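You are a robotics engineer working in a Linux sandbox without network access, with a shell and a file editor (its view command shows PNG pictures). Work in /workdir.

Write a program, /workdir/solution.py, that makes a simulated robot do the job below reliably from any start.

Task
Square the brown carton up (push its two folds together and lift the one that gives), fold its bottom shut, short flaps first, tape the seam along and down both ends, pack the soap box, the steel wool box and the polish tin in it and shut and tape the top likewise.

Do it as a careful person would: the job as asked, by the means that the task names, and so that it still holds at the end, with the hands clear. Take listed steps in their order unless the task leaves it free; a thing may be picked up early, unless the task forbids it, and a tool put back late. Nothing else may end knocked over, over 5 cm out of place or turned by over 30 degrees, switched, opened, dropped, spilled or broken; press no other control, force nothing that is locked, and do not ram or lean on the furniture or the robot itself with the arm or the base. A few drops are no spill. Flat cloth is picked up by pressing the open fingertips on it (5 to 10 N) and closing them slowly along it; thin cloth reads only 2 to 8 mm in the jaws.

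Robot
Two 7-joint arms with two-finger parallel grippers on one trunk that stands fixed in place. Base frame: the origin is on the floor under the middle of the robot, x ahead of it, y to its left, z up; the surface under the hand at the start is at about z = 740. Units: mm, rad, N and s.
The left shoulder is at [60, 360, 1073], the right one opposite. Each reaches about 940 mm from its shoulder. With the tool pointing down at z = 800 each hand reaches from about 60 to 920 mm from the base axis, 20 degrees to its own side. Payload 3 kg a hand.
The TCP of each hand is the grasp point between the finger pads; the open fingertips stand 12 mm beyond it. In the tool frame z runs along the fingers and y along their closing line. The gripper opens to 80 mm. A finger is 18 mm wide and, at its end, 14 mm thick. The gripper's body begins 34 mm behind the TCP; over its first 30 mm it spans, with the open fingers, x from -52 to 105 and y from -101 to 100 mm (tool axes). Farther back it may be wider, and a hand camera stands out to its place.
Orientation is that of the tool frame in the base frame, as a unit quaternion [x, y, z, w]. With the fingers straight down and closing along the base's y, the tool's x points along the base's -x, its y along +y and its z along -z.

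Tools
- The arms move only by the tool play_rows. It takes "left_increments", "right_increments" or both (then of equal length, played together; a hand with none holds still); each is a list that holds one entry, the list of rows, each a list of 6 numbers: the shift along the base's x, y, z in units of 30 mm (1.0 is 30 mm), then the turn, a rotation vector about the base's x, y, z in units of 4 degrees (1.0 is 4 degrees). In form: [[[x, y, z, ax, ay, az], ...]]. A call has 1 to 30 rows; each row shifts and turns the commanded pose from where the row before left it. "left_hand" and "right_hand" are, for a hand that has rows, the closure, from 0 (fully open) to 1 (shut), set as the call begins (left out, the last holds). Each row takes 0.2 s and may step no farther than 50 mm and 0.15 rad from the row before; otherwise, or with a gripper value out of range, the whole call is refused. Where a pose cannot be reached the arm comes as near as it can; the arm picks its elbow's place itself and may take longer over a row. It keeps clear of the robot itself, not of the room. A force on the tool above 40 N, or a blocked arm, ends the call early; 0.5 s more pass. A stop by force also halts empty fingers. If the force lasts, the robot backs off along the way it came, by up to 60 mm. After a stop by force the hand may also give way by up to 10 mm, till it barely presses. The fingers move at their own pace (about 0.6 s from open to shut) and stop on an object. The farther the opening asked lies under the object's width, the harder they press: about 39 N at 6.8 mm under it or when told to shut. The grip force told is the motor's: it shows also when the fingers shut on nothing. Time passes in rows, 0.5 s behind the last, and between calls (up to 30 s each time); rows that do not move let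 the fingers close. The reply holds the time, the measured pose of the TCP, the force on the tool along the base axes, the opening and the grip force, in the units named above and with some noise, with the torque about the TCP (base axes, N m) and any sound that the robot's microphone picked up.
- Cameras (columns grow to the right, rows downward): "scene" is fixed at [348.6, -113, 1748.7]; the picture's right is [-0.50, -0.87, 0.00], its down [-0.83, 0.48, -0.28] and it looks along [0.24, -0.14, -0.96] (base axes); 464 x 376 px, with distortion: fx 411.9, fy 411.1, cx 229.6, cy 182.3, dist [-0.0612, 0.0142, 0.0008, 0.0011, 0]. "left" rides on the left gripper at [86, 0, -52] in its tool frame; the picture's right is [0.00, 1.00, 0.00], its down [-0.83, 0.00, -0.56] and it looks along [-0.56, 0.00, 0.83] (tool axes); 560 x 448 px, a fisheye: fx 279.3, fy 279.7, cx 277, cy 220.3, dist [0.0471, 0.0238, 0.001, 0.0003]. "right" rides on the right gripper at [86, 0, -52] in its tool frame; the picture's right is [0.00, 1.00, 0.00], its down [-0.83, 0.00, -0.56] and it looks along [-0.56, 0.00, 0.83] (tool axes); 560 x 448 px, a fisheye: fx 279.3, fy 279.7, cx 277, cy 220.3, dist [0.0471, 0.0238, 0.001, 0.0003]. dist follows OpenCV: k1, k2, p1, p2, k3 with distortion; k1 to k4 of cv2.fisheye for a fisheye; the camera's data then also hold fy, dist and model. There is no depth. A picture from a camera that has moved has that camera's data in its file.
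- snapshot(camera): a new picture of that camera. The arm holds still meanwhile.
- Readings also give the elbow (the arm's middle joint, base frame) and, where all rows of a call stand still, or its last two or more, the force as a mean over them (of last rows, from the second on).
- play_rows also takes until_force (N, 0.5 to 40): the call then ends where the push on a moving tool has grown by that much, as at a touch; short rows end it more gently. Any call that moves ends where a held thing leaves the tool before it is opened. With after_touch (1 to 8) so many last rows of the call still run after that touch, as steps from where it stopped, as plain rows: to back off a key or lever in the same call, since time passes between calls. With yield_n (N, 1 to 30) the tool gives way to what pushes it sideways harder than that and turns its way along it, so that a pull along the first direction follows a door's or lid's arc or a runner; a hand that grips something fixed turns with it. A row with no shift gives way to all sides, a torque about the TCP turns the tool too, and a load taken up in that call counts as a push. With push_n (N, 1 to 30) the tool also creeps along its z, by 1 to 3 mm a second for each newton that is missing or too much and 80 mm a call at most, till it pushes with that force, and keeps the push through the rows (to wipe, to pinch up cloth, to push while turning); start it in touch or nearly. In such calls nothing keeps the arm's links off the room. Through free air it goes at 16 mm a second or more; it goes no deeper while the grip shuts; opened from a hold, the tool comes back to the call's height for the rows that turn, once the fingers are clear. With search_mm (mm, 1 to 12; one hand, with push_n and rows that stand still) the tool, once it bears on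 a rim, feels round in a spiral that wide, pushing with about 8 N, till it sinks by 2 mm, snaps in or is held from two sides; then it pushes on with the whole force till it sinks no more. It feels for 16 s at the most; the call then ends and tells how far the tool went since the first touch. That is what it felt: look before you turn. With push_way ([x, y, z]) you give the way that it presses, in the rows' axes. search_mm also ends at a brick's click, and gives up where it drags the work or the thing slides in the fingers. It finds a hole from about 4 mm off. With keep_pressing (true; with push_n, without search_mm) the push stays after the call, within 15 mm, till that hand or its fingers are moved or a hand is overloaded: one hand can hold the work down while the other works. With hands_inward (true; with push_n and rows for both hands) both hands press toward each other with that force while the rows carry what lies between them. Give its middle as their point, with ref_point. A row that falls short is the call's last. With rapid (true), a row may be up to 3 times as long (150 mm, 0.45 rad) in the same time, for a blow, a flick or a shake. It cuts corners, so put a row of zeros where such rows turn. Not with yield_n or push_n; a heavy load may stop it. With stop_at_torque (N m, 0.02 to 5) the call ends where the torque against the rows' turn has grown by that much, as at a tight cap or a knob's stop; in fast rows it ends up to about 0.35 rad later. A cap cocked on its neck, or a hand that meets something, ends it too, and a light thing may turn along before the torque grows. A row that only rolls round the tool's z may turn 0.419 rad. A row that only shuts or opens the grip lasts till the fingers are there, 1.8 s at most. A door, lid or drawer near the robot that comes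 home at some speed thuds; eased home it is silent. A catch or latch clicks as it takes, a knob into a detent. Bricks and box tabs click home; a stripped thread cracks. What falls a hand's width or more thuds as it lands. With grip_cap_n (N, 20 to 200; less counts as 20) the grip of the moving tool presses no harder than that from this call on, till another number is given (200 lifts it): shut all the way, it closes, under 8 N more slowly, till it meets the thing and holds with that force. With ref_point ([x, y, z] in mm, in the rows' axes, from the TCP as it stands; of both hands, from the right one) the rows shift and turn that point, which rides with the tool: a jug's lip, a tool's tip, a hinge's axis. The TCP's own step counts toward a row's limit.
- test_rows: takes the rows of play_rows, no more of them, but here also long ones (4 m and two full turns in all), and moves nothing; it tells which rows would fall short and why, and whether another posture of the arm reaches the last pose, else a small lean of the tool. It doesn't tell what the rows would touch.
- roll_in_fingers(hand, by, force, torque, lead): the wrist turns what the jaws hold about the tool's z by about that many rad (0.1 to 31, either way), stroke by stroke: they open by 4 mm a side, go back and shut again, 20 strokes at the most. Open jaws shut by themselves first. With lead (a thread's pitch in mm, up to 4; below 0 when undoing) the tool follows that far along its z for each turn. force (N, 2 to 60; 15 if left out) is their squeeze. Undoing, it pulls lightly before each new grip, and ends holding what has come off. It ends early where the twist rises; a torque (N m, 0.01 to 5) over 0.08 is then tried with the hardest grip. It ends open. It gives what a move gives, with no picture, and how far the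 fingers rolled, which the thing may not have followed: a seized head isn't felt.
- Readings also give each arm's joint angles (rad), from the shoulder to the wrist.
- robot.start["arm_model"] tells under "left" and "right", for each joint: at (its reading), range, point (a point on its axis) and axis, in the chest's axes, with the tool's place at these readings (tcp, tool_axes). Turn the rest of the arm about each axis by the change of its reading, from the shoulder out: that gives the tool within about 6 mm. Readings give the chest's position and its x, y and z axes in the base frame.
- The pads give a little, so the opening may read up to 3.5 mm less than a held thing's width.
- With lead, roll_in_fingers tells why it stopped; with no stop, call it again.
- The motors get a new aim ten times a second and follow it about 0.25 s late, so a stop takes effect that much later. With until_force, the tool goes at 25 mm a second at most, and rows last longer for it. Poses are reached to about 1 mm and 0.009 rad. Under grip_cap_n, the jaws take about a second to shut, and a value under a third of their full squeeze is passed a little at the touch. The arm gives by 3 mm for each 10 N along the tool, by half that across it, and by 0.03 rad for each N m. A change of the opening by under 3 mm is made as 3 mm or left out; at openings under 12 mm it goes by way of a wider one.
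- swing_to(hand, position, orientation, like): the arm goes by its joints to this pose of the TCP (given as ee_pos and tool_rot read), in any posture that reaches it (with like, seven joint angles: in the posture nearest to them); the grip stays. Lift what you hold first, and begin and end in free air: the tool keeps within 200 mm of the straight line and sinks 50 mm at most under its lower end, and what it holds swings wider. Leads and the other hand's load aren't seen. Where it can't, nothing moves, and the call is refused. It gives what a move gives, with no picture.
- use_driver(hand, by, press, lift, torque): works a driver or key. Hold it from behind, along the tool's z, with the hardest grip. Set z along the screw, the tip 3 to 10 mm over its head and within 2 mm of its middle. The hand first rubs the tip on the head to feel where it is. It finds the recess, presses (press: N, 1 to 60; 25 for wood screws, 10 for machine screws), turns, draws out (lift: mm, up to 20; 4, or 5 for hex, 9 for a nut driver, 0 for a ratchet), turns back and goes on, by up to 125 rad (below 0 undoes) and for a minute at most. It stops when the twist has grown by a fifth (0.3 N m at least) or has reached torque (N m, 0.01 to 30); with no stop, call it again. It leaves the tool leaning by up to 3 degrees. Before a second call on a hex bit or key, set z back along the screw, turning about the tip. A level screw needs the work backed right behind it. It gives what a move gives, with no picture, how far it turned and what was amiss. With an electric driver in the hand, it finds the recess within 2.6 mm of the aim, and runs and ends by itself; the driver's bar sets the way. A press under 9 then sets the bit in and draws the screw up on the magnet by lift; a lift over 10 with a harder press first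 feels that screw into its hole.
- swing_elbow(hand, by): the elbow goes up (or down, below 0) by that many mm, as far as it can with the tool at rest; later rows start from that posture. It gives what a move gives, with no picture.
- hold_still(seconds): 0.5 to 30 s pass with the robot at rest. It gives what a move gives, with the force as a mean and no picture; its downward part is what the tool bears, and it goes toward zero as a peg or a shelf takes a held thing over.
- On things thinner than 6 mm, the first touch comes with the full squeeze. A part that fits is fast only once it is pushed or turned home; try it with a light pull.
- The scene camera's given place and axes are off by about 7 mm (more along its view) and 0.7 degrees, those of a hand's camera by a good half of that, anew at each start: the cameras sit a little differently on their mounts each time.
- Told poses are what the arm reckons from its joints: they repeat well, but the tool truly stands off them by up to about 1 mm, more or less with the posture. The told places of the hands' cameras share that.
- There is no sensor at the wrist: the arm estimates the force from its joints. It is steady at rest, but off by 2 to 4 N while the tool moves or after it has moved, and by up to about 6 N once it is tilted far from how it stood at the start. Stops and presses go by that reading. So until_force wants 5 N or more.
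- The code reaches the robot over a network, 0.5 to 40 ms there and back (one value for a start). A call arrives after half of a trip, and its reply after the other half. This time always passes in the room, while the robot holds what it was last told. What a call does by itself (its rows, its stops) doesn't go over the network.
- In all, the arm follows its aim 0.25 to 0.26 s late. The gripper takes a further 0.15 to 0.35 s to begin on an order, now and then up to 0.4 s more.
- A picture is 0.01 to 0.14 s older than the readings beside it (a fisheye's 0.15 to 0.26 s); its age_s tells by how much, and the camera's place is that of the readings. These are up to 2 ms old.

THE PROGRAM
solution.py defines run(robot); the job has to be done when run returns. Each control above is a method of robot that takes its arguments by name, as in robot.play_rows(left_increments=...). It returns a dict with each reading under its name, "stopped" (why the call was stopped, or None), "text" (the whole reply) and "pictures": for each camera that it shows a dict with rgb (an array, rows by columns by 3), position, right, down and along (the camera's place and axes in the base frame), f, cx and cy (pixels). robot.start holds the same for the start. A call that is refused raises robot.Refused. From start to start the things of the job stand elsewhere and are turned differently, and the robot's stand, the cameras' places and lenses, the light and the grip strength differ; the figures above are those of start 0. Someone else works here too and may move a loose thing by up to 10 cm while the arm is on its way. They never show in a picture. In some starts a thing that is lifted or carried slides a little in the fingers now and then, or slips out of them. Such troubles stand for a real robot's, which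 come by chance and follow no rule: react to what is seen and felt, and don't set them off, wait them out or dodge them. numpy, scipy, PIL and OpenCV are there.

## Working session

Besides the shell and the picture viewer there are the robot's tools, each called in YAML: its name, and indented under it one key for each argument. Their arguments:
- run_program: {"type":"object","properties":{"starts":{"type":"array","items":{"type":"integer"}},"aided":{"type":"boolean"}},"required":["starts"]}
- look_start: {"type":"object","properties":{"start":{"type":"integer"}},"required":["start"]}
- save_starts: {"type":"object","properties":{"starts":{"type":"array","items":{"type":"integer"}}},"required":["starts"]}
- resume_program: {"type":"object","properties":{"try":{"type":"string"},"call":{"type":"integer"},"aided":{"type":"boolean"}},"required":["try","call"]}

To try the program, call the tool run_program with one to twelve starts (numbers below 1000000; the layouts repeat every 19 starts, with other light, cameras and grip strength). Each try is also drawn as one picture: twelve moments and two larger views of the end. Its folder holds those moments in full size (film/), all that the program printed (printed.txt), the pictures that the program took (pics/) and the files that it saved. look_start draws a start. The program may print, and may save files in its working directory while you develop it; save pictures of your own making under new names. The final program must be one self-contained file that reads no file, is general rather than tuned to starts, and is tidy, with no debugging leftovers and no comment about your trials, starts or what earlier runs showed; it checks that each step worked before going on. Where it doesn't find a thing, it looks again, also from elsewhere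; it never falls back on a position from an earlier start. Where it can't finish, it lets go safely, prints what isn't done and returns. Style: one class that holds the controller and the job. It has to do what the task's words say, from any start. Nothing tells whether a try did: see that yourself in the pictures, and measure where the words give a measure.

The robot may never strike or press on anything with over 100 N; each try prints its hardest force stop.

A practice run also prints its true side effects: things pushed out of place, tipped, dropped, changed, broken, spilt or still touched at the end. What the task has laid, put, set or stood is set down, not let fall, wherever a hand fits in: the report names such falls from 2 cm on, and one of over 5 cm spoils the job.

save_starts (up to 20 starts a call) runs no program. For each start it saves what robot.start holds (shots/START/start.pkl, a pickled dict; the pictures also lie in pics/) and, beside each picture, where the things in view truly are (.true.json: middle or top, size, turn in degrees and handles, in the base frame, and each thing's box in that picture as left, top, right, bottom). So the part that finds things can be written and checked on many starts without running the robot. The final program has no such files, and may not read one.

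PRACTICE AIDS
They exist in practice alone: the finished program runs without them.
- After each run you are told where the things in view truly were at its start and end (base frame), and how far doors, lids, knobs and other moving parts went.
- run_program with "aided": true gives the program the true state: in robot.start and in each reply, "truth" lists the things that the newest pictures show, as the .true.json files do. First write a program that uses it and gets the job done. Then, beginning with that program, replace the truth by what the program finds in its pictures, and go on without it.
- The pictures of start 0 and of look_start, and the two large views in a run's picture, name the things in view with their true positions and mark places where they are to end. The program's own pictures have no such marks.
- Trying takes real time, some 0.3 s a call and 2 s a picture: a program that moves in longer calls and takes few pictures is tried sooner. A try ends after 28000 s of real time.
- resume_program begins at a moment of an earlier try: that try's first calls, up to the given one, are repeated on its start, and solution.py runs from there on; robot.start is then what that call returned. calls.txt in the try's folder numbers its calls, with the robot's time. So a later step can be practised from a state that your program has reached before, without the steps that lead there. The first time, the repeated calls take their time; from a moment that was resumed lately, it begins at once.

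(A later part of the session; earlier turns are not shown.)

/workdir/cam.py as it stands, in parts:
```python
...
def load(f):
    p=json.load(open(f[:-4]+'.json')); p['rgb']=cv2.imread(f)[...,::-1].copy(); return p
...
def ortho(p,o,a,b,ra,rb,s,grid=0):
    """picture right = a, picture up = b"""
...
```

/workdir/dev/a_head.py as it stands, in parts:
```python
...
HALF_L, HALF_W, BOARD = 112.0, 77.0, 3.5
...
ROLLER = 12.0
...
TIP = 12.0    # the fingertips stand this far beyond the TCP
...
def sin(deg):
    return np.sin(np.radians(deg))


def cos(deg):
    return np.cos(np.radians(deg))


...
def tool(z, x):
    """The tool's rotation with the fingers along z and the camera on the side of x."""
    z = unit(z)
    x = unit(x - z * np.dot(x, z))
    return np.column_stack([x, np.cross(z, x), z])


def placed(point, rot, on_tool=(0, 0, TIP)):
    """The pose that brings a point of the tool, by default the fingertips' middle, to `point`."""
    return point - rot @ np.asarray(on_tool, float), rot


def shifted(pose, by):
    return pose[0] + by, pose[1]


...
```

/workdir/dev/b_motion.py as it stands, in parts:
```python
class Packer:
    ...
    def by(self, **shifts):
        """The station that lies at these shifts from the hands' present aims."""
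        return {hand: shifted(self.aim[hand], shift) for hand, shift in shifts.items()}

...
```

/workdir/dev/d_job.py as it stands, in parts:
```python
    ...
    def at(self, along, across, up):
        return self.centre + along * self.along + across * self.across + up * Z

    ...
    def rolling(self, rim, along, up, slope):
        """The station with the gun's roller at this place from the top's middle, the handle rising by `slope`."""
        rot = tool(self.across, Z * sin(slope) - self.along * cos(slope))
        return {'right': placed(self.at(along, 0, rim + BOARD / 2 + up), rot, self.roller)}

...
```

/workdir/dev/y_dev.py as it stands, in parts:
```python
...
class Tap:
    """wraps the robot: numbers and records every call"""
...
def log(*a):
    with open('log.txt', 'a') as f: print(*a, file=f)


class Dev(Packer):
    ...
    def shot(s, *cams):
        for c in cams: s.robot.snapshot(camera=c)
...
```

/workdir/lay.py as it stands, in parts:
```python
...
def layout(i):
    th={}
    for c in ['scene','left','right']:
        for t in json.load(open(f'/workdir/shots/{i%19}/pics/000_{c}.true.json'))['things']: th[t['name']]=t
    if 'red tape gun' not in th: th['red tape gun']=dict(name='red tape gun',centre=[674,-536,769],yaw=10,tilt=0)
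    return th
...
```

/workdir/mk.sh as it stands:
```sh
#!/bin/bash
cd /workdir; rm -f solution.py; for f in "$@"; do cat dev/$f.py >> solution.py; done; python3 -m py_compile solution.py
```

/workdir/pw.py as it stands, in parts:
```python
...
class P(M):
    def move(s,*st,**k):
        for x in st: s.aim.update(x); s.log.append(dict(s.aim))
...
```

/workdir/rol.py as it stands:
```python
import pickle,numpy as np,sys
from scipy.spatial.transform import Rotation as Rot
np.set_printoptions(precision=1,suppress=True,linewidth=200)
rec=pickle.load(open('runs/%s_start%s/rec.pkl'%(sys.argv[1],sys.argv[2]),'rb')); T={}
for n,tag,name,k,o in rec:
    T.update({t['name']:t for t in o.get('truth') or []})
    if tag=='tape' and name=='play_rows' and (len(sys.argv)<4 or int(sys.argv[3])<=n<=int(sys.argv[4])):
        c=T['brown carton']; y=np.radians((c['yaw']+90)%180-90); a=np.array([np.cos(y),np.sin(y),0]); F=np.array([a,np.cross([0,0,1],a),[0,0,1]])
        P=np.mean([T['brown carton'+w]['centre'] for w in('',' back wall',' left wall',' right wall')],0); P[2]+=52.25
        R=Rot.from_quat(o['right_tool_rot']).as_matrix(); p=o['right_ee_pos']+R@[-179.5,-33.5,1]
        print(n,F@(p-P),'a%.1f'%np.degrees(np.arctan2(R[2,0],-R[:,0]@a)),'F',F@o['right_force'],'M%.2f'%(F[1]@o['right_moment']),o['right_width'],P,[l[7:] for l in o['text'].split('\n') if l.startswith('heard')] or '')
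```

View /workdir/runs/025_start9/film.png

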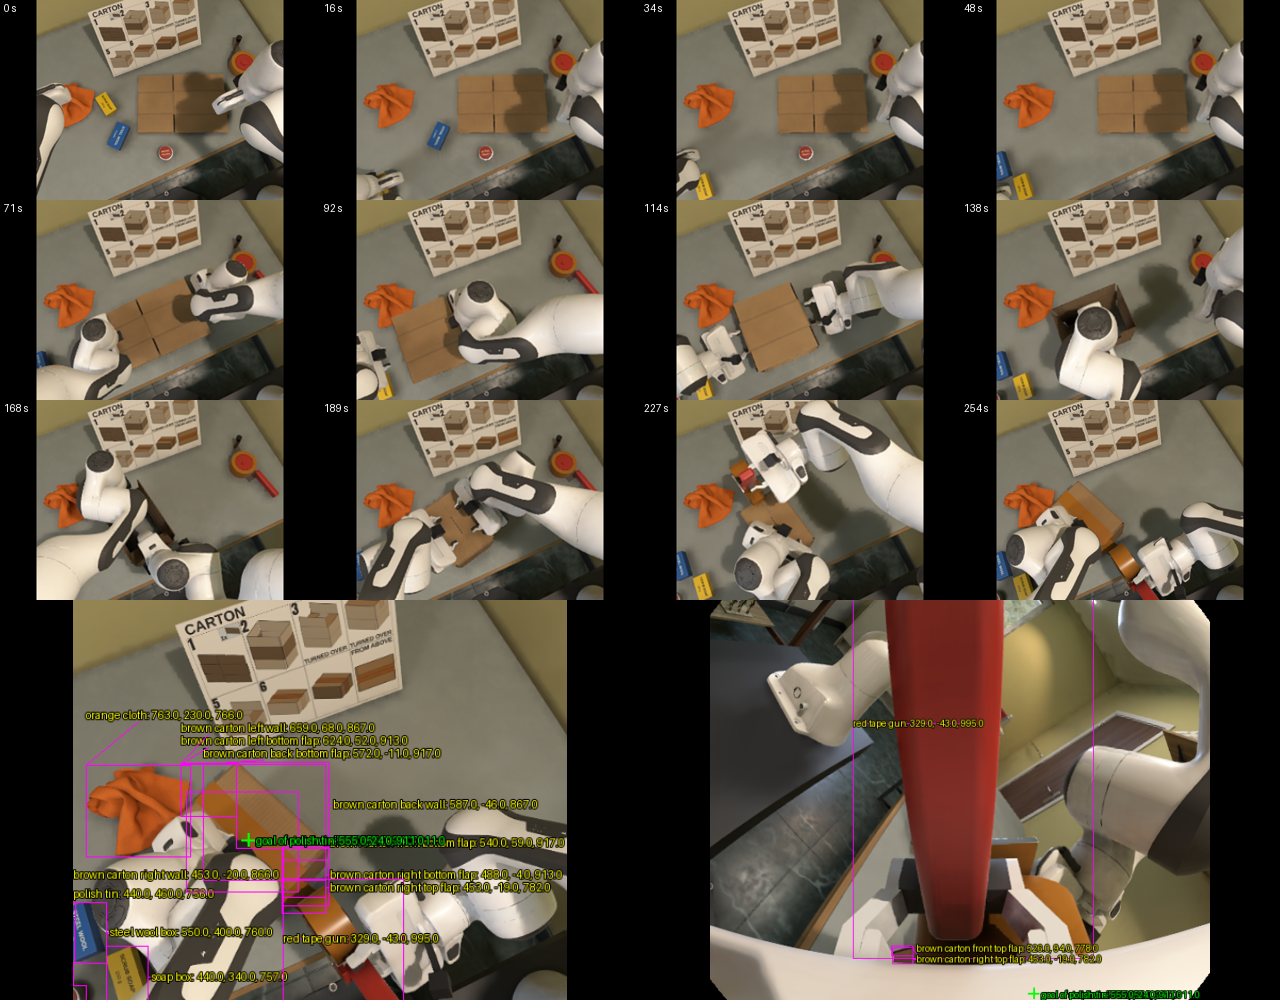

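```bash
cd /workdir && ls runs/018*/ runs/018*/pics; cat runs/018*/log.txt | cut -c1-260 | tail -40; tail -45 runs/018*/solution.py; python3 rol.py 024 9
```

```text
runs/018_start9/:
calls.txt
film
film.png
log.txt
pics
printed.txt
solution.py

runs/018_start9/pics:
175_scene.json
175_scene.png
176_right.json
176_right.png
179_right.json
179_right.png
183_right.json
183_right.png
184_scene.json
184_scene.png
   note@1: the right upper arm leant on something, up to 7 N
go 122 -55 86 @ 1 rol [128.6  -0.1 -55.4] F [ 6.8 -1.4 -6.8] M-0.93 w 22.1 LF [-5.1  1.  14. ] [545.0, -104.0, 866.0] -160.0 90 [90.3, 90.3]
   note@2: heard: rip, rip
go 122 -8 86 @ 2 rol [127.6  -0.5  -8.4] F [ 4.1 -3.4 -6.2] M-0.76 w 22.1 LF [-5.5  0.9 14. ] [545.0, -104.0, 867.0] -160.0 90 [90.3, 90.3]
go 124 4 86 @ 3 rol [125.4  -0.8   4. ] F [ 1.9 -3.2 -5.3] M-0.20 w 22.1 LF [-5.1  0.9 14. ] [545.0, -104.0, 866.0] -160.0 90 [90.3, 90.3]
go 118 13 80 @ 4 rol [116.7  -0.4  13.4] F [ 0.5 -0.6 -6.2] M-0.03 w 21.9 LF [-4.8  1.  14.1] [545.0, -104.0, 866.0] -160.0 90 [90.3, 90.3]
go 106 14 72 @ 5 rol [105.2   0.2  14.6] F [ 0.  -1.7 -6.2] M0.03 w 21.9 LF [-5.1  1.1 13.8] [545.0, -104.0, 866.0] -160.0 90 [90.3, 90.3]
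   note@6: heard: rip
go 95 10 70 @ 6 rol [96.2  0.6 13.1] F [ 0.8 -2.4  1.6] M-0.14 w 21.9 LF [-4.7  1.1 13.7] [545.0, -104.0, 866.0] -160.0 90 [90.3, 90.3]
   note@7: heard: rip, rip
go 50 10 70 @ 7 rol [52.7  0.3 13.1] F [ 1.9 -1.6  6.7] M-0.36 w 21.9 LF [-4.6  0.8 13.8] [545.0, -104.0, 866.0] -160.0 90 [90.3, 90.3]
left off @ 8 rol [52.1  1.1 13.2] F [ 0.8 -3.1  3.4] M-0.21 w 21.9 LF [-2.8  0.4  2.7] [544.0, -102.0, 866.0] -160.0 90 [90.3, 90.3]
left on @ 10 rol [51.8  0.1 13.1] F [ 1.1 -3.8  3.1] M-0.14 w 21.9 LF [-4.4  1.3 14. ] [545.0, -102.0, 866.0] -160.0 90 [90.3, 90.3]
   note@11: heard: rip, rip
go -30 10 62 @ 11 rol [-27.4   1.4  13. ] F [ 2.1 -2.9  2.2] M-0.34 w 21.9 LF [-4.4  1.8 14. ] [545.0, -102.0, 866.0] -160.0 90 [90.3, 90.3]
   note@12: heard: rip, rip
go -108 10 50 @ 12 rol [-105.8    1.    12.4] F [ 3.8 -2.6  1.1] M-0.47 w 21.9 LF [-4.2  1.6 14. ] [545.0, -102.0, 866.0] -160.0 90 [90.3, 90.3]
go -118 9 45 @ 13 rol [-117.8   -0.     9.8] F [ 1.9 -3.  -5.2] M0.23 w 21.9 LF [-4.2  1.7 14.4] [545.0, -102.0, 866.0] -160.0 90 [90.3, 90.3]
go -124 2 42 @ 14 rol [-124.3    0.7    3. ] F [ 2.4 -2.1 -3.9] M-0.00 w 21.9 LF [-4.5  1.3 14.3] [545.0, -102.0, 866.0] -160.0 90 [90.3, 90.3]
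   note@15: heard: rip
go -124 -8 42 @ 15 rol [-124.1    0.8   -6.3] F [-4.  -6.3  0.1] M0.12 w 21.9 LF [-4.1  1.7 14.2] [545.0, -102.0, 866.0] -160.0 90 [90.3, 90.2]
go -122 -30 42 @ 16 rol [-123.8    0.8  -29.8] F [-0.6 -1.8 -6.9] M0.36 w 22.1 LF [-2.5  0.4 14.4] [546.0, -102.0, 866.0] -160.0 90 [90.3, 90.2]
go -122 -60 42 @ 17 rol [-123.7    1.1  -59.7] F [ 0.1 -1.9 -2.6] M0.58 w 22.1 LF [-2.5  0.5 14.3] [546.0, -102.0, 866.0] -160.0 90 [90.3, 90.2]
go -122 -60 48 @ 20 rol [-123.7    0.6  -59.9] F [-1.5 -2.3 -5.9] M0.49 w 22.1 LF [-2.5  0.4 14.4] [546.0, -102.0, 866.0] -160.0 90 [90.3, 90.2]
   note@21: heard: snap
go -123 -60 52 @ 21 rol [-125.6    0.5  -59.7] F [-4.5 -5.6 -2.6] M0.89 w 22.1 LF [-2.1  0.5 14.2] [546.0, -102.0, 866.0] -160.0 90 [90.3, 90.2]
go -140 -60 52 @ 23 rol [-139.7    1.1  -59.1] F [ 0.9 -3.8 -4.6] M0.15 w 22.1 LF [-2.3  0.6 14.5] [546.0, -102.0, 866.0] -160.0 90 [90.3, 90.2]
go -166 -50 52 @ 24 rol [-164.7    0.7  -49.1] F [ 1.  -2.1 -4.9] M0.05 w 22.1 LF [-2.3  0.4 14.1] [546.0, -102.0, 866.0] -160.0 90 [90.3, 90.2]
go -166 60 80 @ 25 rol [-164.3    0.6   61.9] F [ 0.4 -2.8 -4.1] M-0.10 w 22.1 LF [-2.8  0.8 14.6] [546.0, -102.0, 866.0] -160.0 90 [90.3, 90.1]
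        return [(a[0]+(b[0]-a[0])*t, Rot.from_rotvec(rv*t).as_matrix()@a[1]) for t in np.arange(1, n+1)/n]
    def move(s, left=None, right=None, step=35, turn=0.13, grip={}, hold=0, **kw):
        goals = {h: (np.asarray(g[0], float), g[1] if g[1] is not None else s.cmd[h][1]) for h, g in (('left', left), ('right', right)) if g is not None}
        for h in grip: goals.setdefault(h, s.cmd[h])
        n = 1
        for h, (p, R) in goals.items():
            n = max(n, int(np.ceil(np.linalg.norm(p-s.cmd[h][0])/step)), int(np.ceil(Rot.from_matrix(R@s.cmd[h][1].T).magnitude()/turn)))
        return s.play({h: s.line(s.cmd[h], g, n)+[g]*hold for h, g in goals.items()}, grip, **kw)
    def cam_pose(s, eye, target, up):
        """tool pose that puts the hand camera at eye, looking at target; the fingers lie toward up."""
        a = unit(np.asarray(target, float)-eye); d = unit(np.asarray(up, float)-a*np.dot(up, a))
        C = np.column_stack([np.cross(d, a), d, a])
        Ct = np.column_stack([[0, 1, 0], [-0.827, 0, -0.562], [-0.562, 0, 0.827]])
        R = Rot.from_matrix(C@Ct.T).as_matrix()
        return np.asarray(eye, float)-R@[86, 0, -52], R
def run(robot):
    b = Bot(robot)
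    s=rot(Z,19)@X; n=np.cross(Z,s); P=np.array([571,-175,918.75])
    b.cmd['left']=(b.cmd['left'][0]-4.6*Z,b.cmd['left'][1])
    ROL=np.array([-179.5,-33.5,1])
    def gun(d,z,al):
        a=np.radians(al); R=frame(n,x=-s*np.cos(a)+Z*np.sin(a))
        return P+s*d+Z*z-R@ROL,R
    F=np.array([s,n,Z])
    def st(t):
        p,M=b.pose('right'); p=p+M@ROL-P; c=b.truth['brown carton']
        b.log(t,'@',b.n,'rol',F@p,'F',F@b.force('right'),'M%.2f'%(n@b.o['right_moment']),'w',b.o['right_width'],'LF',F@b.force('left'),c['centre'],c['yaw'],c['tilt'],[b.truth['brown carton %s bottom flap'%k]['now'] for k in ('front','back')])
    def go(d,z,al,step=6):
        o=b.move(left=b.cmd['left'],right=gun(d,z,al),step=step,hold=2,turn=0.08); st('go %.0f %.0f %s'%(d,z,al)); assert not o['stopped'] and o['right_width']<25
        return 'snap' in o['text']
    E=113.5+12
    go(E-3,-55,86); go(E-3,-8,86); go(E-1,4,86,3); go(E-8,13,80,3); go(E-20,14,72,3); go(95,10,70); go(50,10,70)
    R2=frame(-n*np.cos(np.radians(40))-Z*np.sin(np.radians(40)),x=-Z)
    H=lambda dz:(P+10*s+48*n+dz*Z-R2@[9,0,12],R2)
    b.move(left=(b.cmd['left'][0]+20*n+20*Z,None),right=b.cmd['right'],step=8,hold=1); st('left off')
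    b.move(left=H(20),right=b.cmd['right'],grip={'left':70},step=15)
    b.move(left=H(-6),right=b.cmd['right'],step=8,hold=2); st('left on')
    go(-30,10,62,10); go(-108,10,50,10); go(-E+7,9,45,3); go(-E+1,2,42,3); go(-E+2,-8,42,3); go(-E+3,-30,42); go(-E+3,-60,42)
    b.snap('scene'); b.snap('right')
    for al in (48,52,56,60,64,68,72,76):
        a=np.radians(al); pr=max(0,-11.5*np.cos(a)+24.5*np.sin(a)-12)
        if go(-E+3-pr*0.4,-60,al): break
    b.snap('right')
    go(-E-15,-60,al); go(-E-40,-50,al); go(-E-40,60,80,15)
    b.snap('right'); b.snap('scene')
98 [137.    0.7  21.6] a83.9 F [ 0.5 -5.3 -3.7] M-0.09 21.9 [515.   -8.  918.2] 
99 [137.3   0.2 -50.9] a83.9 F [ 0.7 -2.9 -3.3] M0.07 21.9 [515.   -8.  918.2] 
100 [125.8   0.2 -50.6] a83.2 F [ 5.1 -2.  -6.8] M-0.42 21.9 [515.   -8.  918.2] 
101 [125.3   0.2  -6.4] a83.3 F [ 1.4 -4.  -4.6] M-0.48 21.9 [515.   -8.  918.2] 
102 [68.5  0.4 12.5] a72.0 F [-0.6 -2.4 -3. ] M0.24 21.9 [515.   -8.  918.2] ['rip']
103 [61.   0.7 12.4] a71.9 F [ 1.4 -2.2 -2.9] M-0.00 21.9 [515.   -8.  918.2] 
104 [60.6 -0.  12.5] a72.0 F [-0.6 -3.2 -1.7] M0.05 21.9 [514.8  -7.  918.2] 
105 [60.9  0.3 12.4] a71.9 F [-0.2 -3.4 -1.6] M0.04 21.9 [515.   -8.  918.2] 
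106 [-108.    -0.7   12.1] a50.0 F [ 0.9 -4.5 -1.7] M-0.17 21.9 [514.8  -7.2 918.2] ['rip, rip, rip, rip, rip']
107 [-125.9    1.3   -6.5] a42.3 F [-1.8 -4.7 -4. ] M0.13 21.9 [515.   -8.  918.2] ['rip']
108 [-151.4    2.5  -45.4] a37.8 F [-19.1  -7.   21.7] M-2.05 26.6 [545.8   9.2 918.2] 
109 [-161.1    0.8  -62.6] a48.4 F [ 0.9 -3.1 -8.2] M0.17 23.4 [548.2   9.2 918.5] 
110 [-160.1    0.9  -61.8] a51.9 F [-0.9 -2.9 -4.6] M0.18 23.4 [548.2   9.2 918.5] 
111 [-160.2   -0.1  -62. ] a56.1 F [ 0.4 -3.8 -6.1] M0.17 23.4 [548.2   9.2 918.5] 
112 [-160.1   -0.2  -62.3] a60.1 F [ 0.3 -3.3 -5. ] M0.24 23.4 [548.2   9.2 918.5] 
113 [-159.3    0.1  -61.8] a64.0 F [ 1.1 -4.3 -4.6] M0.12 23.0 [548.    9.  918.5] 
114 [-187.2    1.9  -53. ] a64.0 F [ 1.1 -2.1 -3.9] M0.09 23.0 [548.    9.  918.5] 
115 [-187.7    1.5   52.5] a70.0 F [-0.3 -1.5 -4.8] M0.17 22.2 [548.    9.  918.8] 
116 [-186.3   -0.1   52.5] a70.0 F [ 1.3 -1.7 -5. ] M0.18 22.2 [546.5   9.8 918.2] 
117 [-186.1   -0.1   52.4] a70.0 F [ 0.5 -2.5 -6.3] M0.12 22.2 [546.5   9.8 918.2] 
```

```bash
cd /workdir && cat >> dev/y_dev.py <<'E'


def restore(robot, cls, run, step, n):
    global LAYOUT, START
    import sys; sys.path.insert(0, '/workdir'); import lay
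    START = int(os.getcwd().split('start')[-1].split('_')[0]); LAYOUT = lay.layout(START)
    tap = Tap(robot); p = cls(tap); aim = dict(p.aim)
    _, saved, T = pickle.load(open('/workdir/runs/%s_start%d/states.pkl' % (run, START), 'rb'))[step]
    p.__dict__.update(saved); tap.T = {**T, **tap.T}; tap.n = n; p.aim = aim
    return p
E
cat > dev/e2.py <<'E'


def run(robot):
    s = restore(robot, Aided, '025', 11, 109); s.robot.tag = 'tape'; rim = 177
    def roll(*points, **how): s.move(*[s.rolling(rim, *point) for point in points], **{'step': 4, 'twist': 4.5, 'rest': 3, **how})
    end = HALF_L + BOARD / 2 + ROLLER
    try:
        s.move(s.by(left=30 * Z), step=10)
        rot = tool(-s.across * cos(34) - Z * sin(34), s.across)
        eye = placed(s.at(-125, 165, rim - 10), rot, (86, 0, -52))
        s.move({'left': shifted(eye, 70 * Z)}, {'left': eye}, grip={'left': 0}, step=20)
        s.shot('left')
        roll((7 - end, 11, 36), (-1 - end, 2, 32), (-1.5 - end, -8, 32)); s.shot('left')
        for z in (-14, -20, -30, -50):
            roll((-1.5 - end, z, 32)); s.shot('left')
    except Trouble as e: log('FAILED', e)
    pickle.dump(s.robot.rec, open('rec.pkl', 'wb'))
E
./mk.sh $(cat parts) y_dev e2
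```

```text
(no output)
```

resume_program:
  try: "025_start9"
  call: 109
  aided: true

```text
start 9: the program ran to its end; ended at 257 s after 13 calls; force stops 0; side effects: tape gun is still touched; picture: runs/026_start9/film.png
truly, at the start (base frame, mm): brown carton middle [593.0, -142.0, 742.0], turned -113.0 degrees; soap box middle [680.0, 79.0, 757.0], turned -169.0 degrees; brown carton inside top [552.0, -124.0, 818.0], turned -113.0 degrees; steel wool box middle [537.0, 79.0, 760.0], turned 134.0 degrees; polish tin middle [403.0, -63.0, 756.0], turned -105.0 degrees; brown carton back bottom flap middle [452.0, -245.0, 751.0], turned to 0.0 degrees (shut 90.0, open 0.0); brown carton back wall middle [534.0, -280.0, 751.0], turned to 178.0 degrees (shut 90.0, open 0.0); orange cloth middle [763.0, 230.0, 766.0], its own corners [[837.0, 193.0, 743.0], [753.0, 278.0, 743.0], [665.0, 285.0, 743.0], [762.0, 106.0, 743.0]], 28% lying open; brown carton back top flap middle [616.0, -315.0, 751.0], turned to 0.0 degrees (shut 90.0, open 0.0); brown carton front bottom flap middle [512.0, -107.0, 742.0], turned to 0.0 degrees (shut 90.0, open 0.0); brown carton left bottom flap middle [529.0, -76.0, 748.0], turned to 0.0 degrees (shut 90.0, open 0.0); red tape gun middle [574.0, -536.0, 769.0], turned 10.0 degrees; brown carton left wall middle [607.0, -110.0, 748.0], turned to 2.0 degrees (shut 90.0, open 0.0); brown carton front top flap middle [675.0, -177.0, 742.0], turned to 0.0 degrees (shut 90.0, open 0.0); brown carton left top flap middle [685.0, -143.0, 748.0], turned to 0.0 degrees (shut 90.0, open 0.0)
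truly, at the end (base frame, mm): brown carton middle [499.0, 73.0, 866.0], turned -168.0 degrees; soap box middle [440.0, 340.0, 757.0], turned 180.0 degrees; brown carton inside top [515.0, -2.0, 911.0], turned -168.0 degrees; steel wool box middle [550.0, 400.0, 760.0], turned 180.0 degrees; polish tin middle [440.0, 460.0, 756.0], turned -75.0 degrees; red tape gun middle [300.0, -47.0, 985.0], turned 10.0 degrees; brown carton right bottom flap middle [444.0, -17.0, 913.0], turned to 90.0 degrees (shut 90.0, open 0.0); brown carton right wall middle [406.0, -26.0, 866.0], turned to 90.5 degrees (shut 90.0, open 0.0); brown carton front bottom flap middle [507.0, 35.0, 917.0], turned to 90.3 degrees (shut 90.0, open 0.0); brown carton back bottom flap middle [525.0, -40.0, 917.0], turned to 90.2 degrees (shut 90.0, open 0.0); brown carton right top flap middle [406.0, -25.0, 782.0], turned to -0.0 degrees (shut 90.0, open 0.0); brown carton front top flap middle [499.0, 73.0, 778.0], turned to 0.3 degrees (shut 90.0, open 0.0); brown carton back wall middle [532.0, -77.0, 866.0], turned to 89.5 degrees (shut 90.0, open 0.0); brown carton left bottom flap middle [588.0, 12.0, 913.0], turned to 90.0 degrees (shut 90.0, open 0.0); brown carton left wall middle [625.0, 21.0, 866.0], turned to 90.5 degrees (shut 90.0, open 0.0)
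truly, parts that move: brown carton back bottom flap turns from 90 (shut) to 0 (open) degrees: 0 at the start, 0 to 90.3 on the way, 90.2 at the end; brown carton back wall turns from 90 (shut) to 0 (open) degrees: 178 at the start, 89 to 178 on the way, 89.5 at the end; brown carton back top flap turns from 90 (shut) to 0 (open) degrees: 0 at the start, 0 to 0.7 on the way, 0.5 at the end; brown carton front bottom flap turns from 90 (shut) to 0 (open) degrees: 0 at the start, -0.1 to 90.3 on the way, 90.3 at the end; brown carton left bottom flap turns from 90 (shut) to 0 (open) degrees: 0 at the start, 0 to 143.8 on the way, 90 at the end; brown carton left wall turns from 90 (shut) to 0 (open) degrees: 2 at the start, 2 to 91 on the way, 90.5 at the end; brown carton front top flap turns from 90 (shut) to 0 (open) degrees: 0 at the start, -0.3 to 0.5 on the way, 0.3 at the end; brown carton left top flap turns from 90 (shut) to 0 (open) degrees: 0 at the start, 0 to 0 on the way, -0 at the end
```

```bash
cd /workdir && sed -i 's/; T={}$/; T=pickle.load(open("runs\/025_start9\/states.pkl","rb"))[11][2]/' rol.py && python3 rol.py 026 9; python3 - <<'E'
import pickle,glob,cam,numpy as np,cv2
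a=np.array([np.cos(np.radians(12)),np.sin(np.radians(12)),0]); n=np.cross([0,0,1],a); L=[]
for f in sorted(glob.glob('runs/026_start9/snap*')):
    p=pickle.load(open(f,'rb'))['pictures']['left']
    L.append(cam.ortho(p,np.array([515,-2.2,918.5])+n*25,a,[0,0,1],(-175,-75),(-55,55),4,10))
cv2.imwrite('v/a.png',np.vstack([np.hstack(L[:3]),np.hstack(L[3:6])]))
E
```

```text
110 [-107.3    0.3   10.7] a41.5 F [ 0.2 -3.1 -0.2] M-0.38 22.2 [515.   -2.2 918.2] 
111 [-106.6    0.2   10.7] a41.2 F [ 1.9 -3.2 -1.2] M-0.42 22.2 [515.   -2.2 918.2] 
113 [-128.8    1.5   -9.5] a32.6 F [ 0.7 -3.6 -3.6] M0.24 21.9 [515.5  -2.2 918.2] 
115 [-128.5    1.4  -15.4] a32.5 F [ 1.2 -2.3 -4.1] M0.28 21.9 [515.5  -2.2 918.2] 
117 [-128.8    1.3  -21.2] a32.6 F [ 2.7 -3.1 -4.3] M0.22 21.9 [515.5  -2.2 918.2] 
119 [-129.     1.2  -31.7] a32.6 F [ 0.9 -2.8 -5.9] M-0.03 21.9 [515.5  -2.2 918.2] 
121 [-129.3    1.1  -51.2] a32.6 F [ 2.2 -2.3 -4.1] M0.12 21.9 [515.5  -2.2 918.2] 
```

View /workdir/v/a.png

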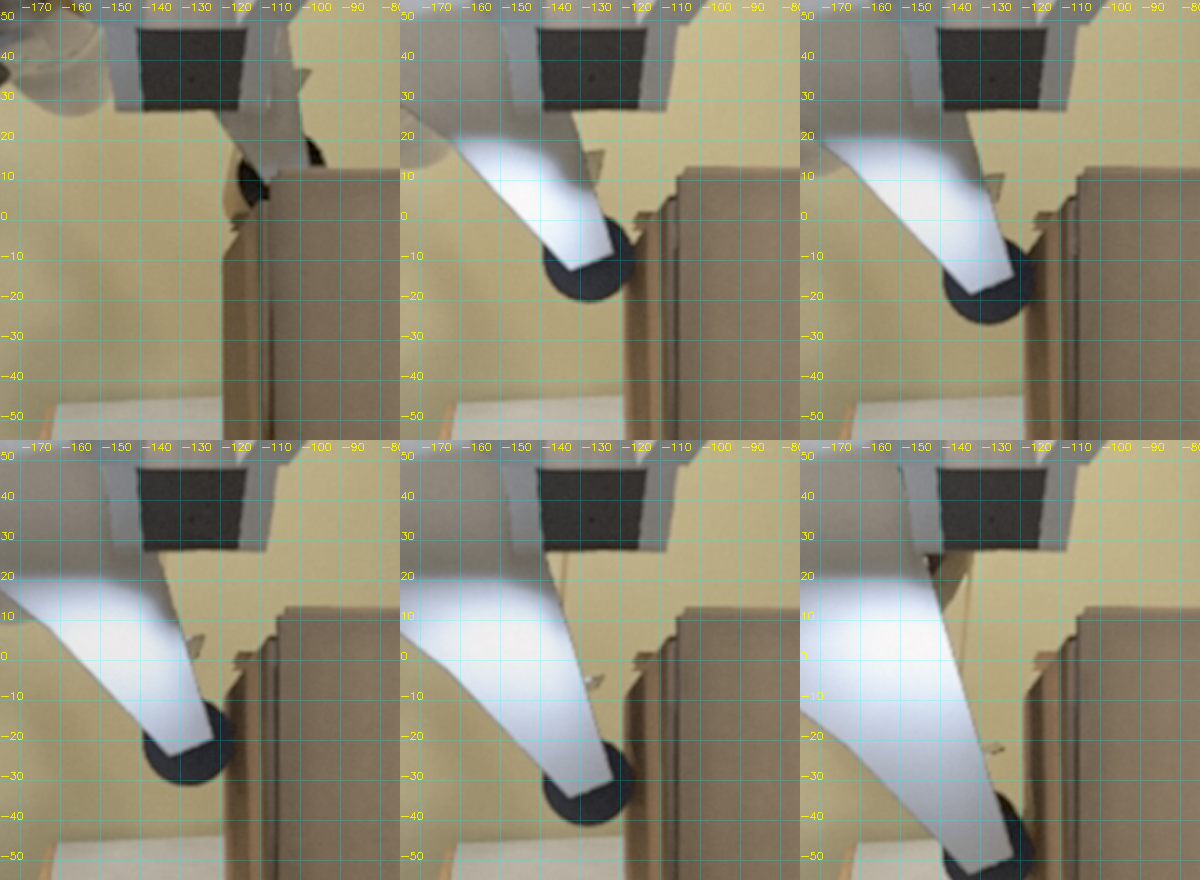

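```bash
cd /workdir && cat > dev/e2.py <<'E'


def run(robot):
    s = restore(robot, Aided, '025', 11, 109); s.robot.tag = 'tape'; rim = 177
    def roll(*points, **how): s.move(*[s.rolling(rim, *point) for point in points], **{'step': 4, 'twist': 4.5, 'rest': 3, **how})
    end = HALF_L + BOARD / 2 + ROLLER
    try:
        s.move(s.by(left=30 * Z), step=10)
        inward = -s.across * cos(24) + s.along * sin(24)
        rot = tool(inward * cos(36) - Z * sin(36), -inward)
        eye = placed(s.at(-88, 55, rim + 1.75 - 7), rot, (9, 0, TIP))
        s.move({'left': shifted(eye, 40 * Z)}, {'left': shifted(eye, 15 * Z)}, grip={'left': 0}, step=20)
        s.move({'left': eye}, step=3)
        roll((7 - end, 9, 36), (1 - end, 2, 32)); s.shot('left')
        for z in (-4, -8, -11, -14, -17, -20, -24, -30, -40):
            roll((3 - end, z, 32)); s.shot('left')
    except Trouble as e: log('FAILED', e)
    pickle.dump(s.robot.rec, open('rec.pkl', 'wb'))
E
./mk.sh $(cat parts) y_dev e2
```

```text
(no output)
```

resume_program:
  try: "025_start9"
  call: 109
  aided: true

```text
start 9: the program ran to its end; ended at 264 s after 23 calls; force stops 0; side effects: stock box front bottom is still touched; tape gun is still touched; picture: runs/027_start9/film.png
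truly, at the start (base frame, mm): brown carton middle [593.0, -142.0, 742.0], turned -113.0 degrees; soap box middle [680.0, 79.0, 757.0], turned -169.0 degrees; brown carton inside top [552.0, -124.0, 818.0], turned -113.0 degrees; steel wool box middle [537.0, 79.0, 760.0], turned 134.0 degrees; polish tin middle [403.0, -63.0, 756.0], turned -105.0 degrees; brown carton back bottom flap middle [452.0, -245.0, 751.0], turned to 0.0 degrees (shut 90.0, open 0.0); brown carton back wall middle [534.0, -280.0, 751.0], turned to 178.0 degrees (shut 90.0, open 0.0); orange cloth middle [763.0, 230.0, 766.0], its own corners [[837.0, 193.0, 743.0], [753.0, 278.0, 743.0], [665.0, 285.0, 743.0], [762.0, 106.0, 743.0]], 28% lying open; brown carton back top flap middle [616.0, -315.0, 751.0], turned to 0.0 degrees (shut 90.0, open 0.0); brown carton front bottom flap middle [512.0, -107.0, 742.0], turned to 0.0 degrees (shut 90.0, open 0.0); brown carton left bottom flap middle [529.0, -76.0, 748.0], turned to 0.0 degrees (shut 90.0, open 0.0); red tape gun middle [574.0, -536.0, 769.0], turned 10.0 degrees; brown carton left wall middle [607.0, -110.0, 748.0], turned to 2.0 degrees (shut 90.0, open 0.0); brown carton front top flap middle [675.0, -177.0, 742.0], turned to 0.0 degrees (shut 90.0, open 0.0); brown carton left top flap middle [685.0, -143.0, 748.0], turned to 0.0 degrees (shut 90.0, open 0.0)
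truly, at the end (base frame, mm): brown carton middle [506.0, 79.0, 866.0], turned -164.0 degrees; soap box middle [440.0, 340.0, 757.0], turned 180.0 degrees; brown carton inside top [527.0, 6.0, 911.0], turned -164.0 degrees; steel wool box middle [550.0, 400.0, 760.0], turned 180.0 degrees; polish tin middle [440.0, 460.0, 756.0], turned -75.0 degrees; red tape gun middle [296.0, -47.0, 1008.0], turned 9.0 degrees; brown carton right bottom flap middle [457.0, -14.0, 913.0], turned to 90.0 degrees (shut 90.0, open 0.0); brown carton right wall middle [420.0, -25.0, 866.0], turned to 90.6 degrees (shut 90.0, open 0.0); brown carton front bottom flap middle [516.0, 43.0, 917.0], turned to 90.3 degrees (shut 90.0, open 0.0); brown carton back bottom flap middle [539.0, -31.0, 917.0], turned to 90.1 degrees (shut 90.0, open 0.0); brown carton right top flap middle [420.0, -25.0, 781.0], turned to -0.0 degrees (shut 90.0, open 0.0); brown carton back wall middle [550.0, -68.0, 866.0], turned to 89.4 degrees (shut 90.0, open 0.0); brown carton left bottom flap middle [598.0, 26.0, 913.0], turned to 90.1 degrees (shut 90.0, open 0.0); brown carton front top flap middle [506.0, 79.0, 777.0], turned to -0.1 degrees (shut 90.0, open 0.0); brown carton left wall middle [635.0, 37.0, 866.0], turned to 90.6 degrees (shut 90.0, open 0.0); orange cloth middle [763.0, 230.0, 766.0], its own corners [[837.0, 193.0, 743.0], [753.0, 278.0, 743.0], [665.0, 285.0, 743.0], [762.0, 106.0, 743.0]], 28% lying open
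truly, parts that move: brown carton back bottom flap turns from 90 (shut) to 0 (open) degrees: 0 at the start, 0 to 90.3 on the way, 90.1 at the end; brown carton back wall turns from 90 (shut) to 0 (open) degrees: 178 at the start, 89.4 to 178 on the way, 89.4 at the end; brown carton back top flap turns from 90 (shut) to 0 (open) degrees: 0 at the start, 0 to 0 on the way, 0 at the end; brown carton front bottom flap turns from 90 (shut) to 0 (open) degrees: 0 at the start, 0 to 90.3 on the way, 90.3 at the end; brown carton left bottom flap turns from 90 (shut) to 0 (open) degrees: 0 at the start, 0 to 90.1 on the way, 90.1 at the end; brown carton left wall turns from 90 (shut) to 0 (open) degrees: 2 at the start, 2 to 90.6 on the way, 90.6 at the end; brown carton front top flap turns from 90 (shut) to 0 (open) degrees: 0 at the start, -1.6 to 0.2 on the way, -0.1 at the end; brown carton left top flap turns from 90 (shut) to 0 (open) degrees: 0 at the start, 0 to 0 on the way, 0 at the end
```

```bash
cd /workdir && python3 rol.py 027 9; python3 - <<'E'
import pickle,glob,cam,numpy as np,cv2
a=np.array([np.cos(np.radians(12)),np.sin(np.radians(12)),0]); n=np.cross([0,0,1],a); L=[]
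for f in sorted(glob.glob('runs/027_start9/snap*')):
    p=pickle.load(open(f,'rb'))['pictures']['left']
    L.append(cam.ortho(p,np.array([515,-2.2,918.5])+n*25,a,[0,0,1],(-160,-100),(-50,30),5,10))
L=L[1:9]
cv2.imwrite('v/a.png',np.vstack([np.hstack(L[:4]),np.hstack(L[4:8])]))
E
```

```text
110 [-107.2    0.8   10.7] a41.5 F [-0.1 -3.3 -0.1] M-0.36 22.2 [515.   -2.8 918.2] 
111 [-107.1    0.7   10.6] a41.5 F [ 1.9 -2.6 -1. ] M-0.42 22.2 [515.   -2.8 918.2] 
112 [-107.7    1.1   10.7] a41.5 F [ 2.9 -3.2 -2.1] M-0.39 22.2 [515.2  -3.8 918.2] 
113 [-126.8    2.7   -1.1] a32.9 F [ 1.5 -2.4 -4.1] M0.21 21.9 [515.2  -4.2 918.2] 
115 [-127.3    3.4   -7.3] a33.3 F [-5.2 -3.9 -1.2] M0.44 21.9 [515.2  -4.2 918.2] ['rip']
117 [-127.     3.6   -7.6] a32.7 F [-9.7 -3.6  4. ] M0.14 21.9 [515.2  -4.2 918.2] 
119 [-127.1    3.7   -8.2] a32.1 F [-15.6  -3.7  10.5] M-0.26 21.9 [515.2  -3.8 918.2] 
121 [-127.4    3.9   -8. ] a31.6 F [-17.7  -5.3  15. ] M-0.37 21.9 [515.8  -3.5 918.2] 
123 [-127.3    4.6   -9.3] a31.0 F [-21.6  -5.9  19.8] M-0.77 22.1 [516.2  -3.  918.2] 
125 [-129.1    5.6  -12. ] a31.0 F [-25.   -5.8  20.7] M-0.86 22.2 [517.2  -3.  918.2] 
127 [-131.2    7.7  -16.5] a31.1 F [-21.8  -5.1  18.5] M-0.74 22.7 [519.5  -1.5 918.2] 
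129 [-132.9    8.7  -21.6] a30.8 F [-27.4  -5.7  20.2] M-0.76 23.4 [520.   -1.5 918.2] 
131 [-137.4   13.7  -32.3] a30.8 F [-25.8  -2.6  16.4] M-0.95 24.6 [525.    1.8 918.2] 
```

View /workdir/v/a.png

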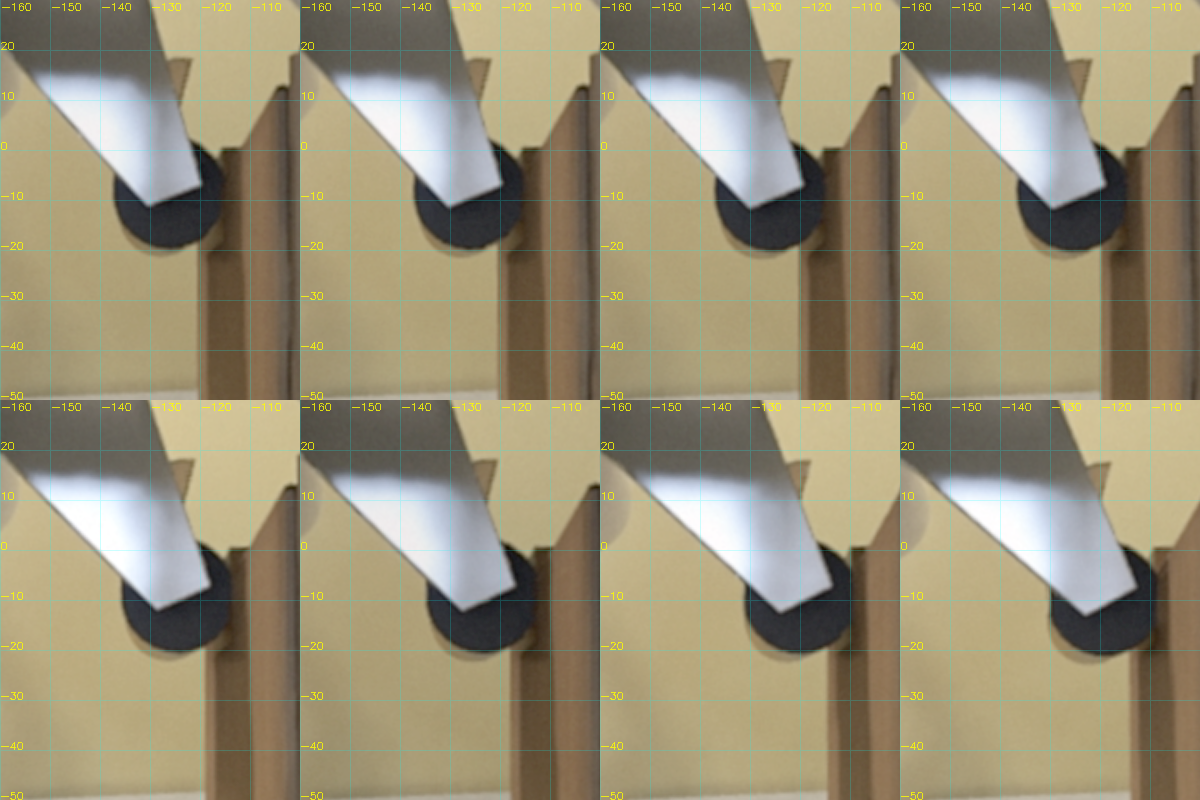

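```bash
cd /workdir && cat > dev/e2.py <<'E'


def run(robot):
    s = restore(robot, Aided, '025', 11, 109); s.robot.tag = 'tape'; rim = 177
    def roll(*points, **how): s.move(*[s.rolling(rim, *point) for point in points], **{'step': 4, 'twist': 4.5, 'rest': 3, **how})
    end = HALF_L + BOARD / 2 + ROLLER
    try:
        s.move(s.by(left=30 * Z), step=10)
        inward = -s.across * cos(24) + s.along * sin(24)
        rot = tool(inward * cos(36) - Z * sin(36), -inward)
        eye = placed(s.at(-88, 55, rim + 1.75 - 7), rot, (9, 0, TIP))
        s.move({'left': shifted(eye, 40 * Z)}, {'left': shifted(eye, 15 * Z)}, grip={'left': 0}, step=20)
        s.move({'left': eye}, step=3)
        roll((7 - end, 9, 36), (1 - end, 2, 32), (-4 - end, -5, 32))
        for a, z in ((32, -20), (42, -25), (47, -30), (22, -40), (12, -50)):
            roll((-4 - end, z, a), (3 - end, z, a))
            roll((3 - end, z - 4, a))
            roll((3 - end, z - 9, a)); s.shot('left')
            roll((-4 - end, z - 2, a))
    except Trouble as e: log('FAILED', e)
    pickle.dump(s.robot.rec, open('rec.pkl', 'wb'))
E
./mk.sh $(cat parts) y_dev e2
```

```text
(no output)
```

resume_program:
  try: "025_start9"
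  call: 109
  aided: true

```text
start 9: the program ran to its end; ended at 292 s after 29 calls; force stops 0; side effects: stock box front bottom is still touched; tape gun is still touched; picture: runs/028_start9/film.png
truly, at the start (base frame, mm): brown carton middle [593.0, -142.0, 742.0], turned -113.0 degrees; soap box middle [680.0, 79.0, 757.0], turned -169.0 degrees; brown carton inside top [552.0, -124.0, 818.0], turned -113.0 degrees; steel wool box middle [537.0, 79.0, 760.0], turned 134.0 degrees; polish tin middle [403.0, -63.0, 756.0], turned -105.0 degrees; brown carton back bottom flap middle [452.0, -245.0, 751.0], turned to 0.0 degrees (shut 90.0, open 0.0); brown carton back wall middle [534.0, -280.0, 751.0], turned to 178.0 degrees (shut 90.0, open 0.0); orange cloth middle [763.0, 230.0, 766.0], its own corners [[837.0, 193.0, 743.0], [753.0, 278.0, 743.0], [665.0, 285.0, 743.0], [762.0, 106.0, 743.0]], 28% lying open; brown carton back top flap middle [616.0, -315.0, 751.0], turned to 0.0 degrees (shut 90.0, open 0.0); brown carton front bottom flap middle [512.0, -107.0, 742.0], turned to 0.0 degrees (shut 90.0, open 0.0); brown carton left bottom flap middle [529.0, -76.0, 748.0], turned to 0.0 degrees (shut 90.0, open 0.0); red tape gun middle [574.0, -536.0, 769.0], turned 10.0 degrees; brown carton left wall middle [607.0, -110.0, 748.0], turned to 2.0 degrees (shut 90.0, open 0.0); brown carton front top flap middle [675.0, -177.0, 742.0], turned to 0.0 degrees (shut 90.0, open 0.0); brown carton left top flap middle [685.0, -143.0, 748.0], turned to 0.0 degrees (shut 90.0, open 0.0)
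truly, at the end (base frame, mm): brown carton middle [499.0, 70.0, 866.0], turned -168.0 degrees; soap box middle [440.0, 340.0, 757.0], turned 180.0 degrees; brown carton inside top [515.0, -5.0, 911.0], turned -168.0 degrees; steel wool box middle [550.0, 400.0, 760.0], turned 180.0 degrees; polish tin middle [440.0, 460.0, 756.0], turned -75.0 degrees; brown carton right bottom flap middle [444.0, -20.0, 913.0], turned to 90.0 degrees (shut 90.0, open 0.0); red tape gun middle [264.0, -54.0, 943.0], turned 9.0 degrees; brown carton right wall middle [407.0, -28.0, 866.0], turned to 90.5 degrees (shut 90.0, open 0.0); brown carton front bottom flap middle [507.0, 33.0, 917.0], turned to 90.3 degrees (shut 90.0, open 0.0); brown carton back bottom flap middle [525.0, -42.0, 917.0], turned to 89.9 degrees (shut 90.0, open 0.0); brown carton right top flap middle [407.0, -28.0, 781.0], turned to -0.0 degrees (shut 90.0, open 0.0); brown carton left bottom flap middle [588.0, 10.0, 913.0], turned to 90.1 degrees (shut 90.0, open 0.0); brown carton back wall middle [533.0, -80.0, 866.0], turned to 89.5 degrees (shut 90.0, open 0.0); brown carton front top flap middle [499.0, 71.0, 777.0], turned to -1.5 degrees (shut 90.0, open 0.0); brown carton left wall middle [626.0, 18.0, 866.0], turned to 90.5 degrees (shut 90.0, open 0.0); orange cloth middle [763.0, 230.0, 766.0], its own corners [[837.0, 193.0, 743.0], [753.0, 278.0, 743.0], [665.0, 285.0, 743.0], [762.0, 106.0, 743.0]], 28% lying open
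truly, parts that move: brown carton back bottom flap turns from 90 (shut) to 0 (open) degrees: 0 at the start, 0 to 90.3 on the way, 89.9 at the end; brown carton back wall turns from 90 (shut) to 0 (open) degrees: 178 at the start, 89.5 to 178 on the way, 89.5 at the end; brown carton back top flap turns from 90 (shut) to 0 (open) degrees: 0 at the start, 0 to 0 on the way, 0 at the end; brown carton front bottom flap turns from 90 (shut) to 0 (open) degrees: 0 at the start, 0 to 90.3 on the way, 90.3 at the end; brown carton left bottom flap turns from 90 (shut) to 0 (open) degrees: 0 at the start, 0 to 90.1 on the way, 90.1 at the end; brown carton left wall turns from 90 (shut) to 0 (open) degrees: 2 at the start, 2 to 90.5 on the way, 90.5 at the end; brown carton front top flap turns from 90 (shut) to 0 (open) degrees: 0 at the start, -1.6 to 0.2 on the way, -1.5 at the end; brown carton left top flap turns from 90 (shut) to 0 (open) degrees: 0 at the start, 0 to 0 on the way, 0 at the end
```

```bash
cd /workdir && python3 rol.py 028 9; tail -3 runs/028_start9/log.txt; python3 - <<'E'
import pickle,glob,cam,numpy as np,cv2
a=np.array([np.cos(np.radians(12)),np.sin(np.radians(12)),0]); n=np.cross([0,0,1],a); L=[]
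for f in sorted(glob.glob('runs/028_start9/snap*')):
    p=pickle.load(open(f,'rb'))['pictures']['left']
    L.append(cam.ortho(p,np.array([515,-2.2,918.5])+n*25,a,[0,0,1],(-155,-105),(-80,20),5,10))
cv2.imwrite('v/a.png',np.hstack(L))
E
```

```text
110 [-107.2    0.8   10.7] a41.5 F [-0.1 -3.3 -0.1] M-0.36 22.2 [515.   -2.8 918.2] 
111 [-107.1    0.7   10.6] a41.5 F [ 1.9 -2.6 -1. ] M-0.42 22.2 [515.   -2.8 918.2] 
112 [-107.7    1.1   10.7] a41.5 F [ 2.9 -3.2 -2.1] M-0.39 22.2 [515.2  -3.8 918.2] 
113 [-132.     3.2   -7.9] a32.9 F [ 1.  -2.8 -3.2] M0.17 21.9 [515.2  -4.2 918.2] 
114 [-127.9    4.3  -24.3] a33.5 F [-5.5 -1.9 -2.8] M0.80 21.9 [515.2  -4.2 918.2] ['rip']
115 [-127.8    4.5  -27.5] a33.3 F [-3.2 -2.1 -3.2] M0.66 21.9 [515.2  -4.2 918.2] 
116 [-127.9    4.4  -32.4] a33.3 F [-3.8 -3.8 -0.8] M0.69 21.9 [515.2  -4.2 918.2] 
118 [-130.5    3.4  -23.6] a32.3 F [ 1.7 -2.9 -4.6] M0.20 21.9 [515.2  -4.2 918.2] 
119 [-127.3    3.2  -28.6] a43.4 F [-3.9 -2.8 -6.3] M0.83 22.1 [515.2  -4.2 918.2] 
120 [-127.3    4.1  -31.9] a43.3 F [-4.4 -1.6 -6.3] M0.70 22.1 [515.2  -4.2 918.2] 
121 [-127.1    3.8  -36.3] a43.2 F [-1.6 -3.3 -4.9] M0.67 22.1 [515.2  -4.2 918.2] 
123 [-130.     2.8  -28.5] a42.2 F [-0.3 -1.9 -5.2] M0.10 22.1 [515.2  -4.2 918.2] 
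124 [-127.2    3.3  -32.9] a48.2 F [-2.9 -5.1 -5.7] M0.48 22.1 [515.5  -4.2 918.2] 
125 [-127.1    4.4  -36.4] a48.1 F [-2.3 -2.7 -6. ] M0.51 22.1 [515.5  -4.2 918.2] 
126 [-127.6    4.2  -41.5] a48.1 F [-3.4 -1.7 -4.1] M0.41 22.1 [515.8  -4.2 918.2] 
128 [-131.1    3.   -33.6] a47.2 F [ 2.4 -2.1 -5.4] M0.11 22.1 [515.8  -4.2 918.2] 
129 [-126.9    3.1  -43.9] a22.9 F [-4.1 -2.5 -3.4] M0.49 22.1 [515.8  -4.2 918.2] ['rip']
130 [-126.9    3.8  -47.7] a23.0 F [-5.4 -2.3 -2.4] M0.46 22.1 [515.8  -4.2 918.2] 
131 [-126.8    4.   -52.1] a22.8 F [-1.4 -1.4 -1.5] M0.32 22.1 [515.8  -4.2 918.2] 
133 [-131.4    2.7  -44. ] a22.3 F [ 1.9 -4.3 -5.3] M0.14 22.1 [515.8  -4.2 918.2] 
134 [-126.6    3.   -54.5] a13.1 F [-2.3 -1.9 -3.5] M0.30 22.1 [515.8  -4.2 918.2] 
135 [-126.7    3.2  -58.6] a13.1 F [-3.5 -4.4 -3.6] M0.34 22.1 [515.8  -4.2 918.2] 
136 [-126.6    4.3  -64.1] a13.3 F [-3.3 -2.4 -4.5] M0.47 22.1 [515.8  -4.2 918.2] 
138 [-131.2    3.6  -54.8] a12.6 F [ 1.1 -2.3 -5.4] M0.16 22.1 [515.8  -4.2 918.2] 
tape @135 L F[-5,-1,34] w0 j5:0.17 R F[-2,-5,-4] w22 j4:0.04 | [499,70,866] y-168 t90 B89,90,90,90 T?,-1,?,0 W?
tape @136 L F[-5,-1,34] w0 j5:0.17 R F[-3,-3,-4] w22 j4:0.05 | [499,70,866] y-168 t90 B89,90,90,90 T?,-1,?,0 W?
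tape @138 L F[-6,-1,34] w0 j5:0.17 R F[2,-2,-5] w22 j4:0.02 | [499,70,866] y-168 t90 B89,90,90,90 T?,-1,?,0 W?
```

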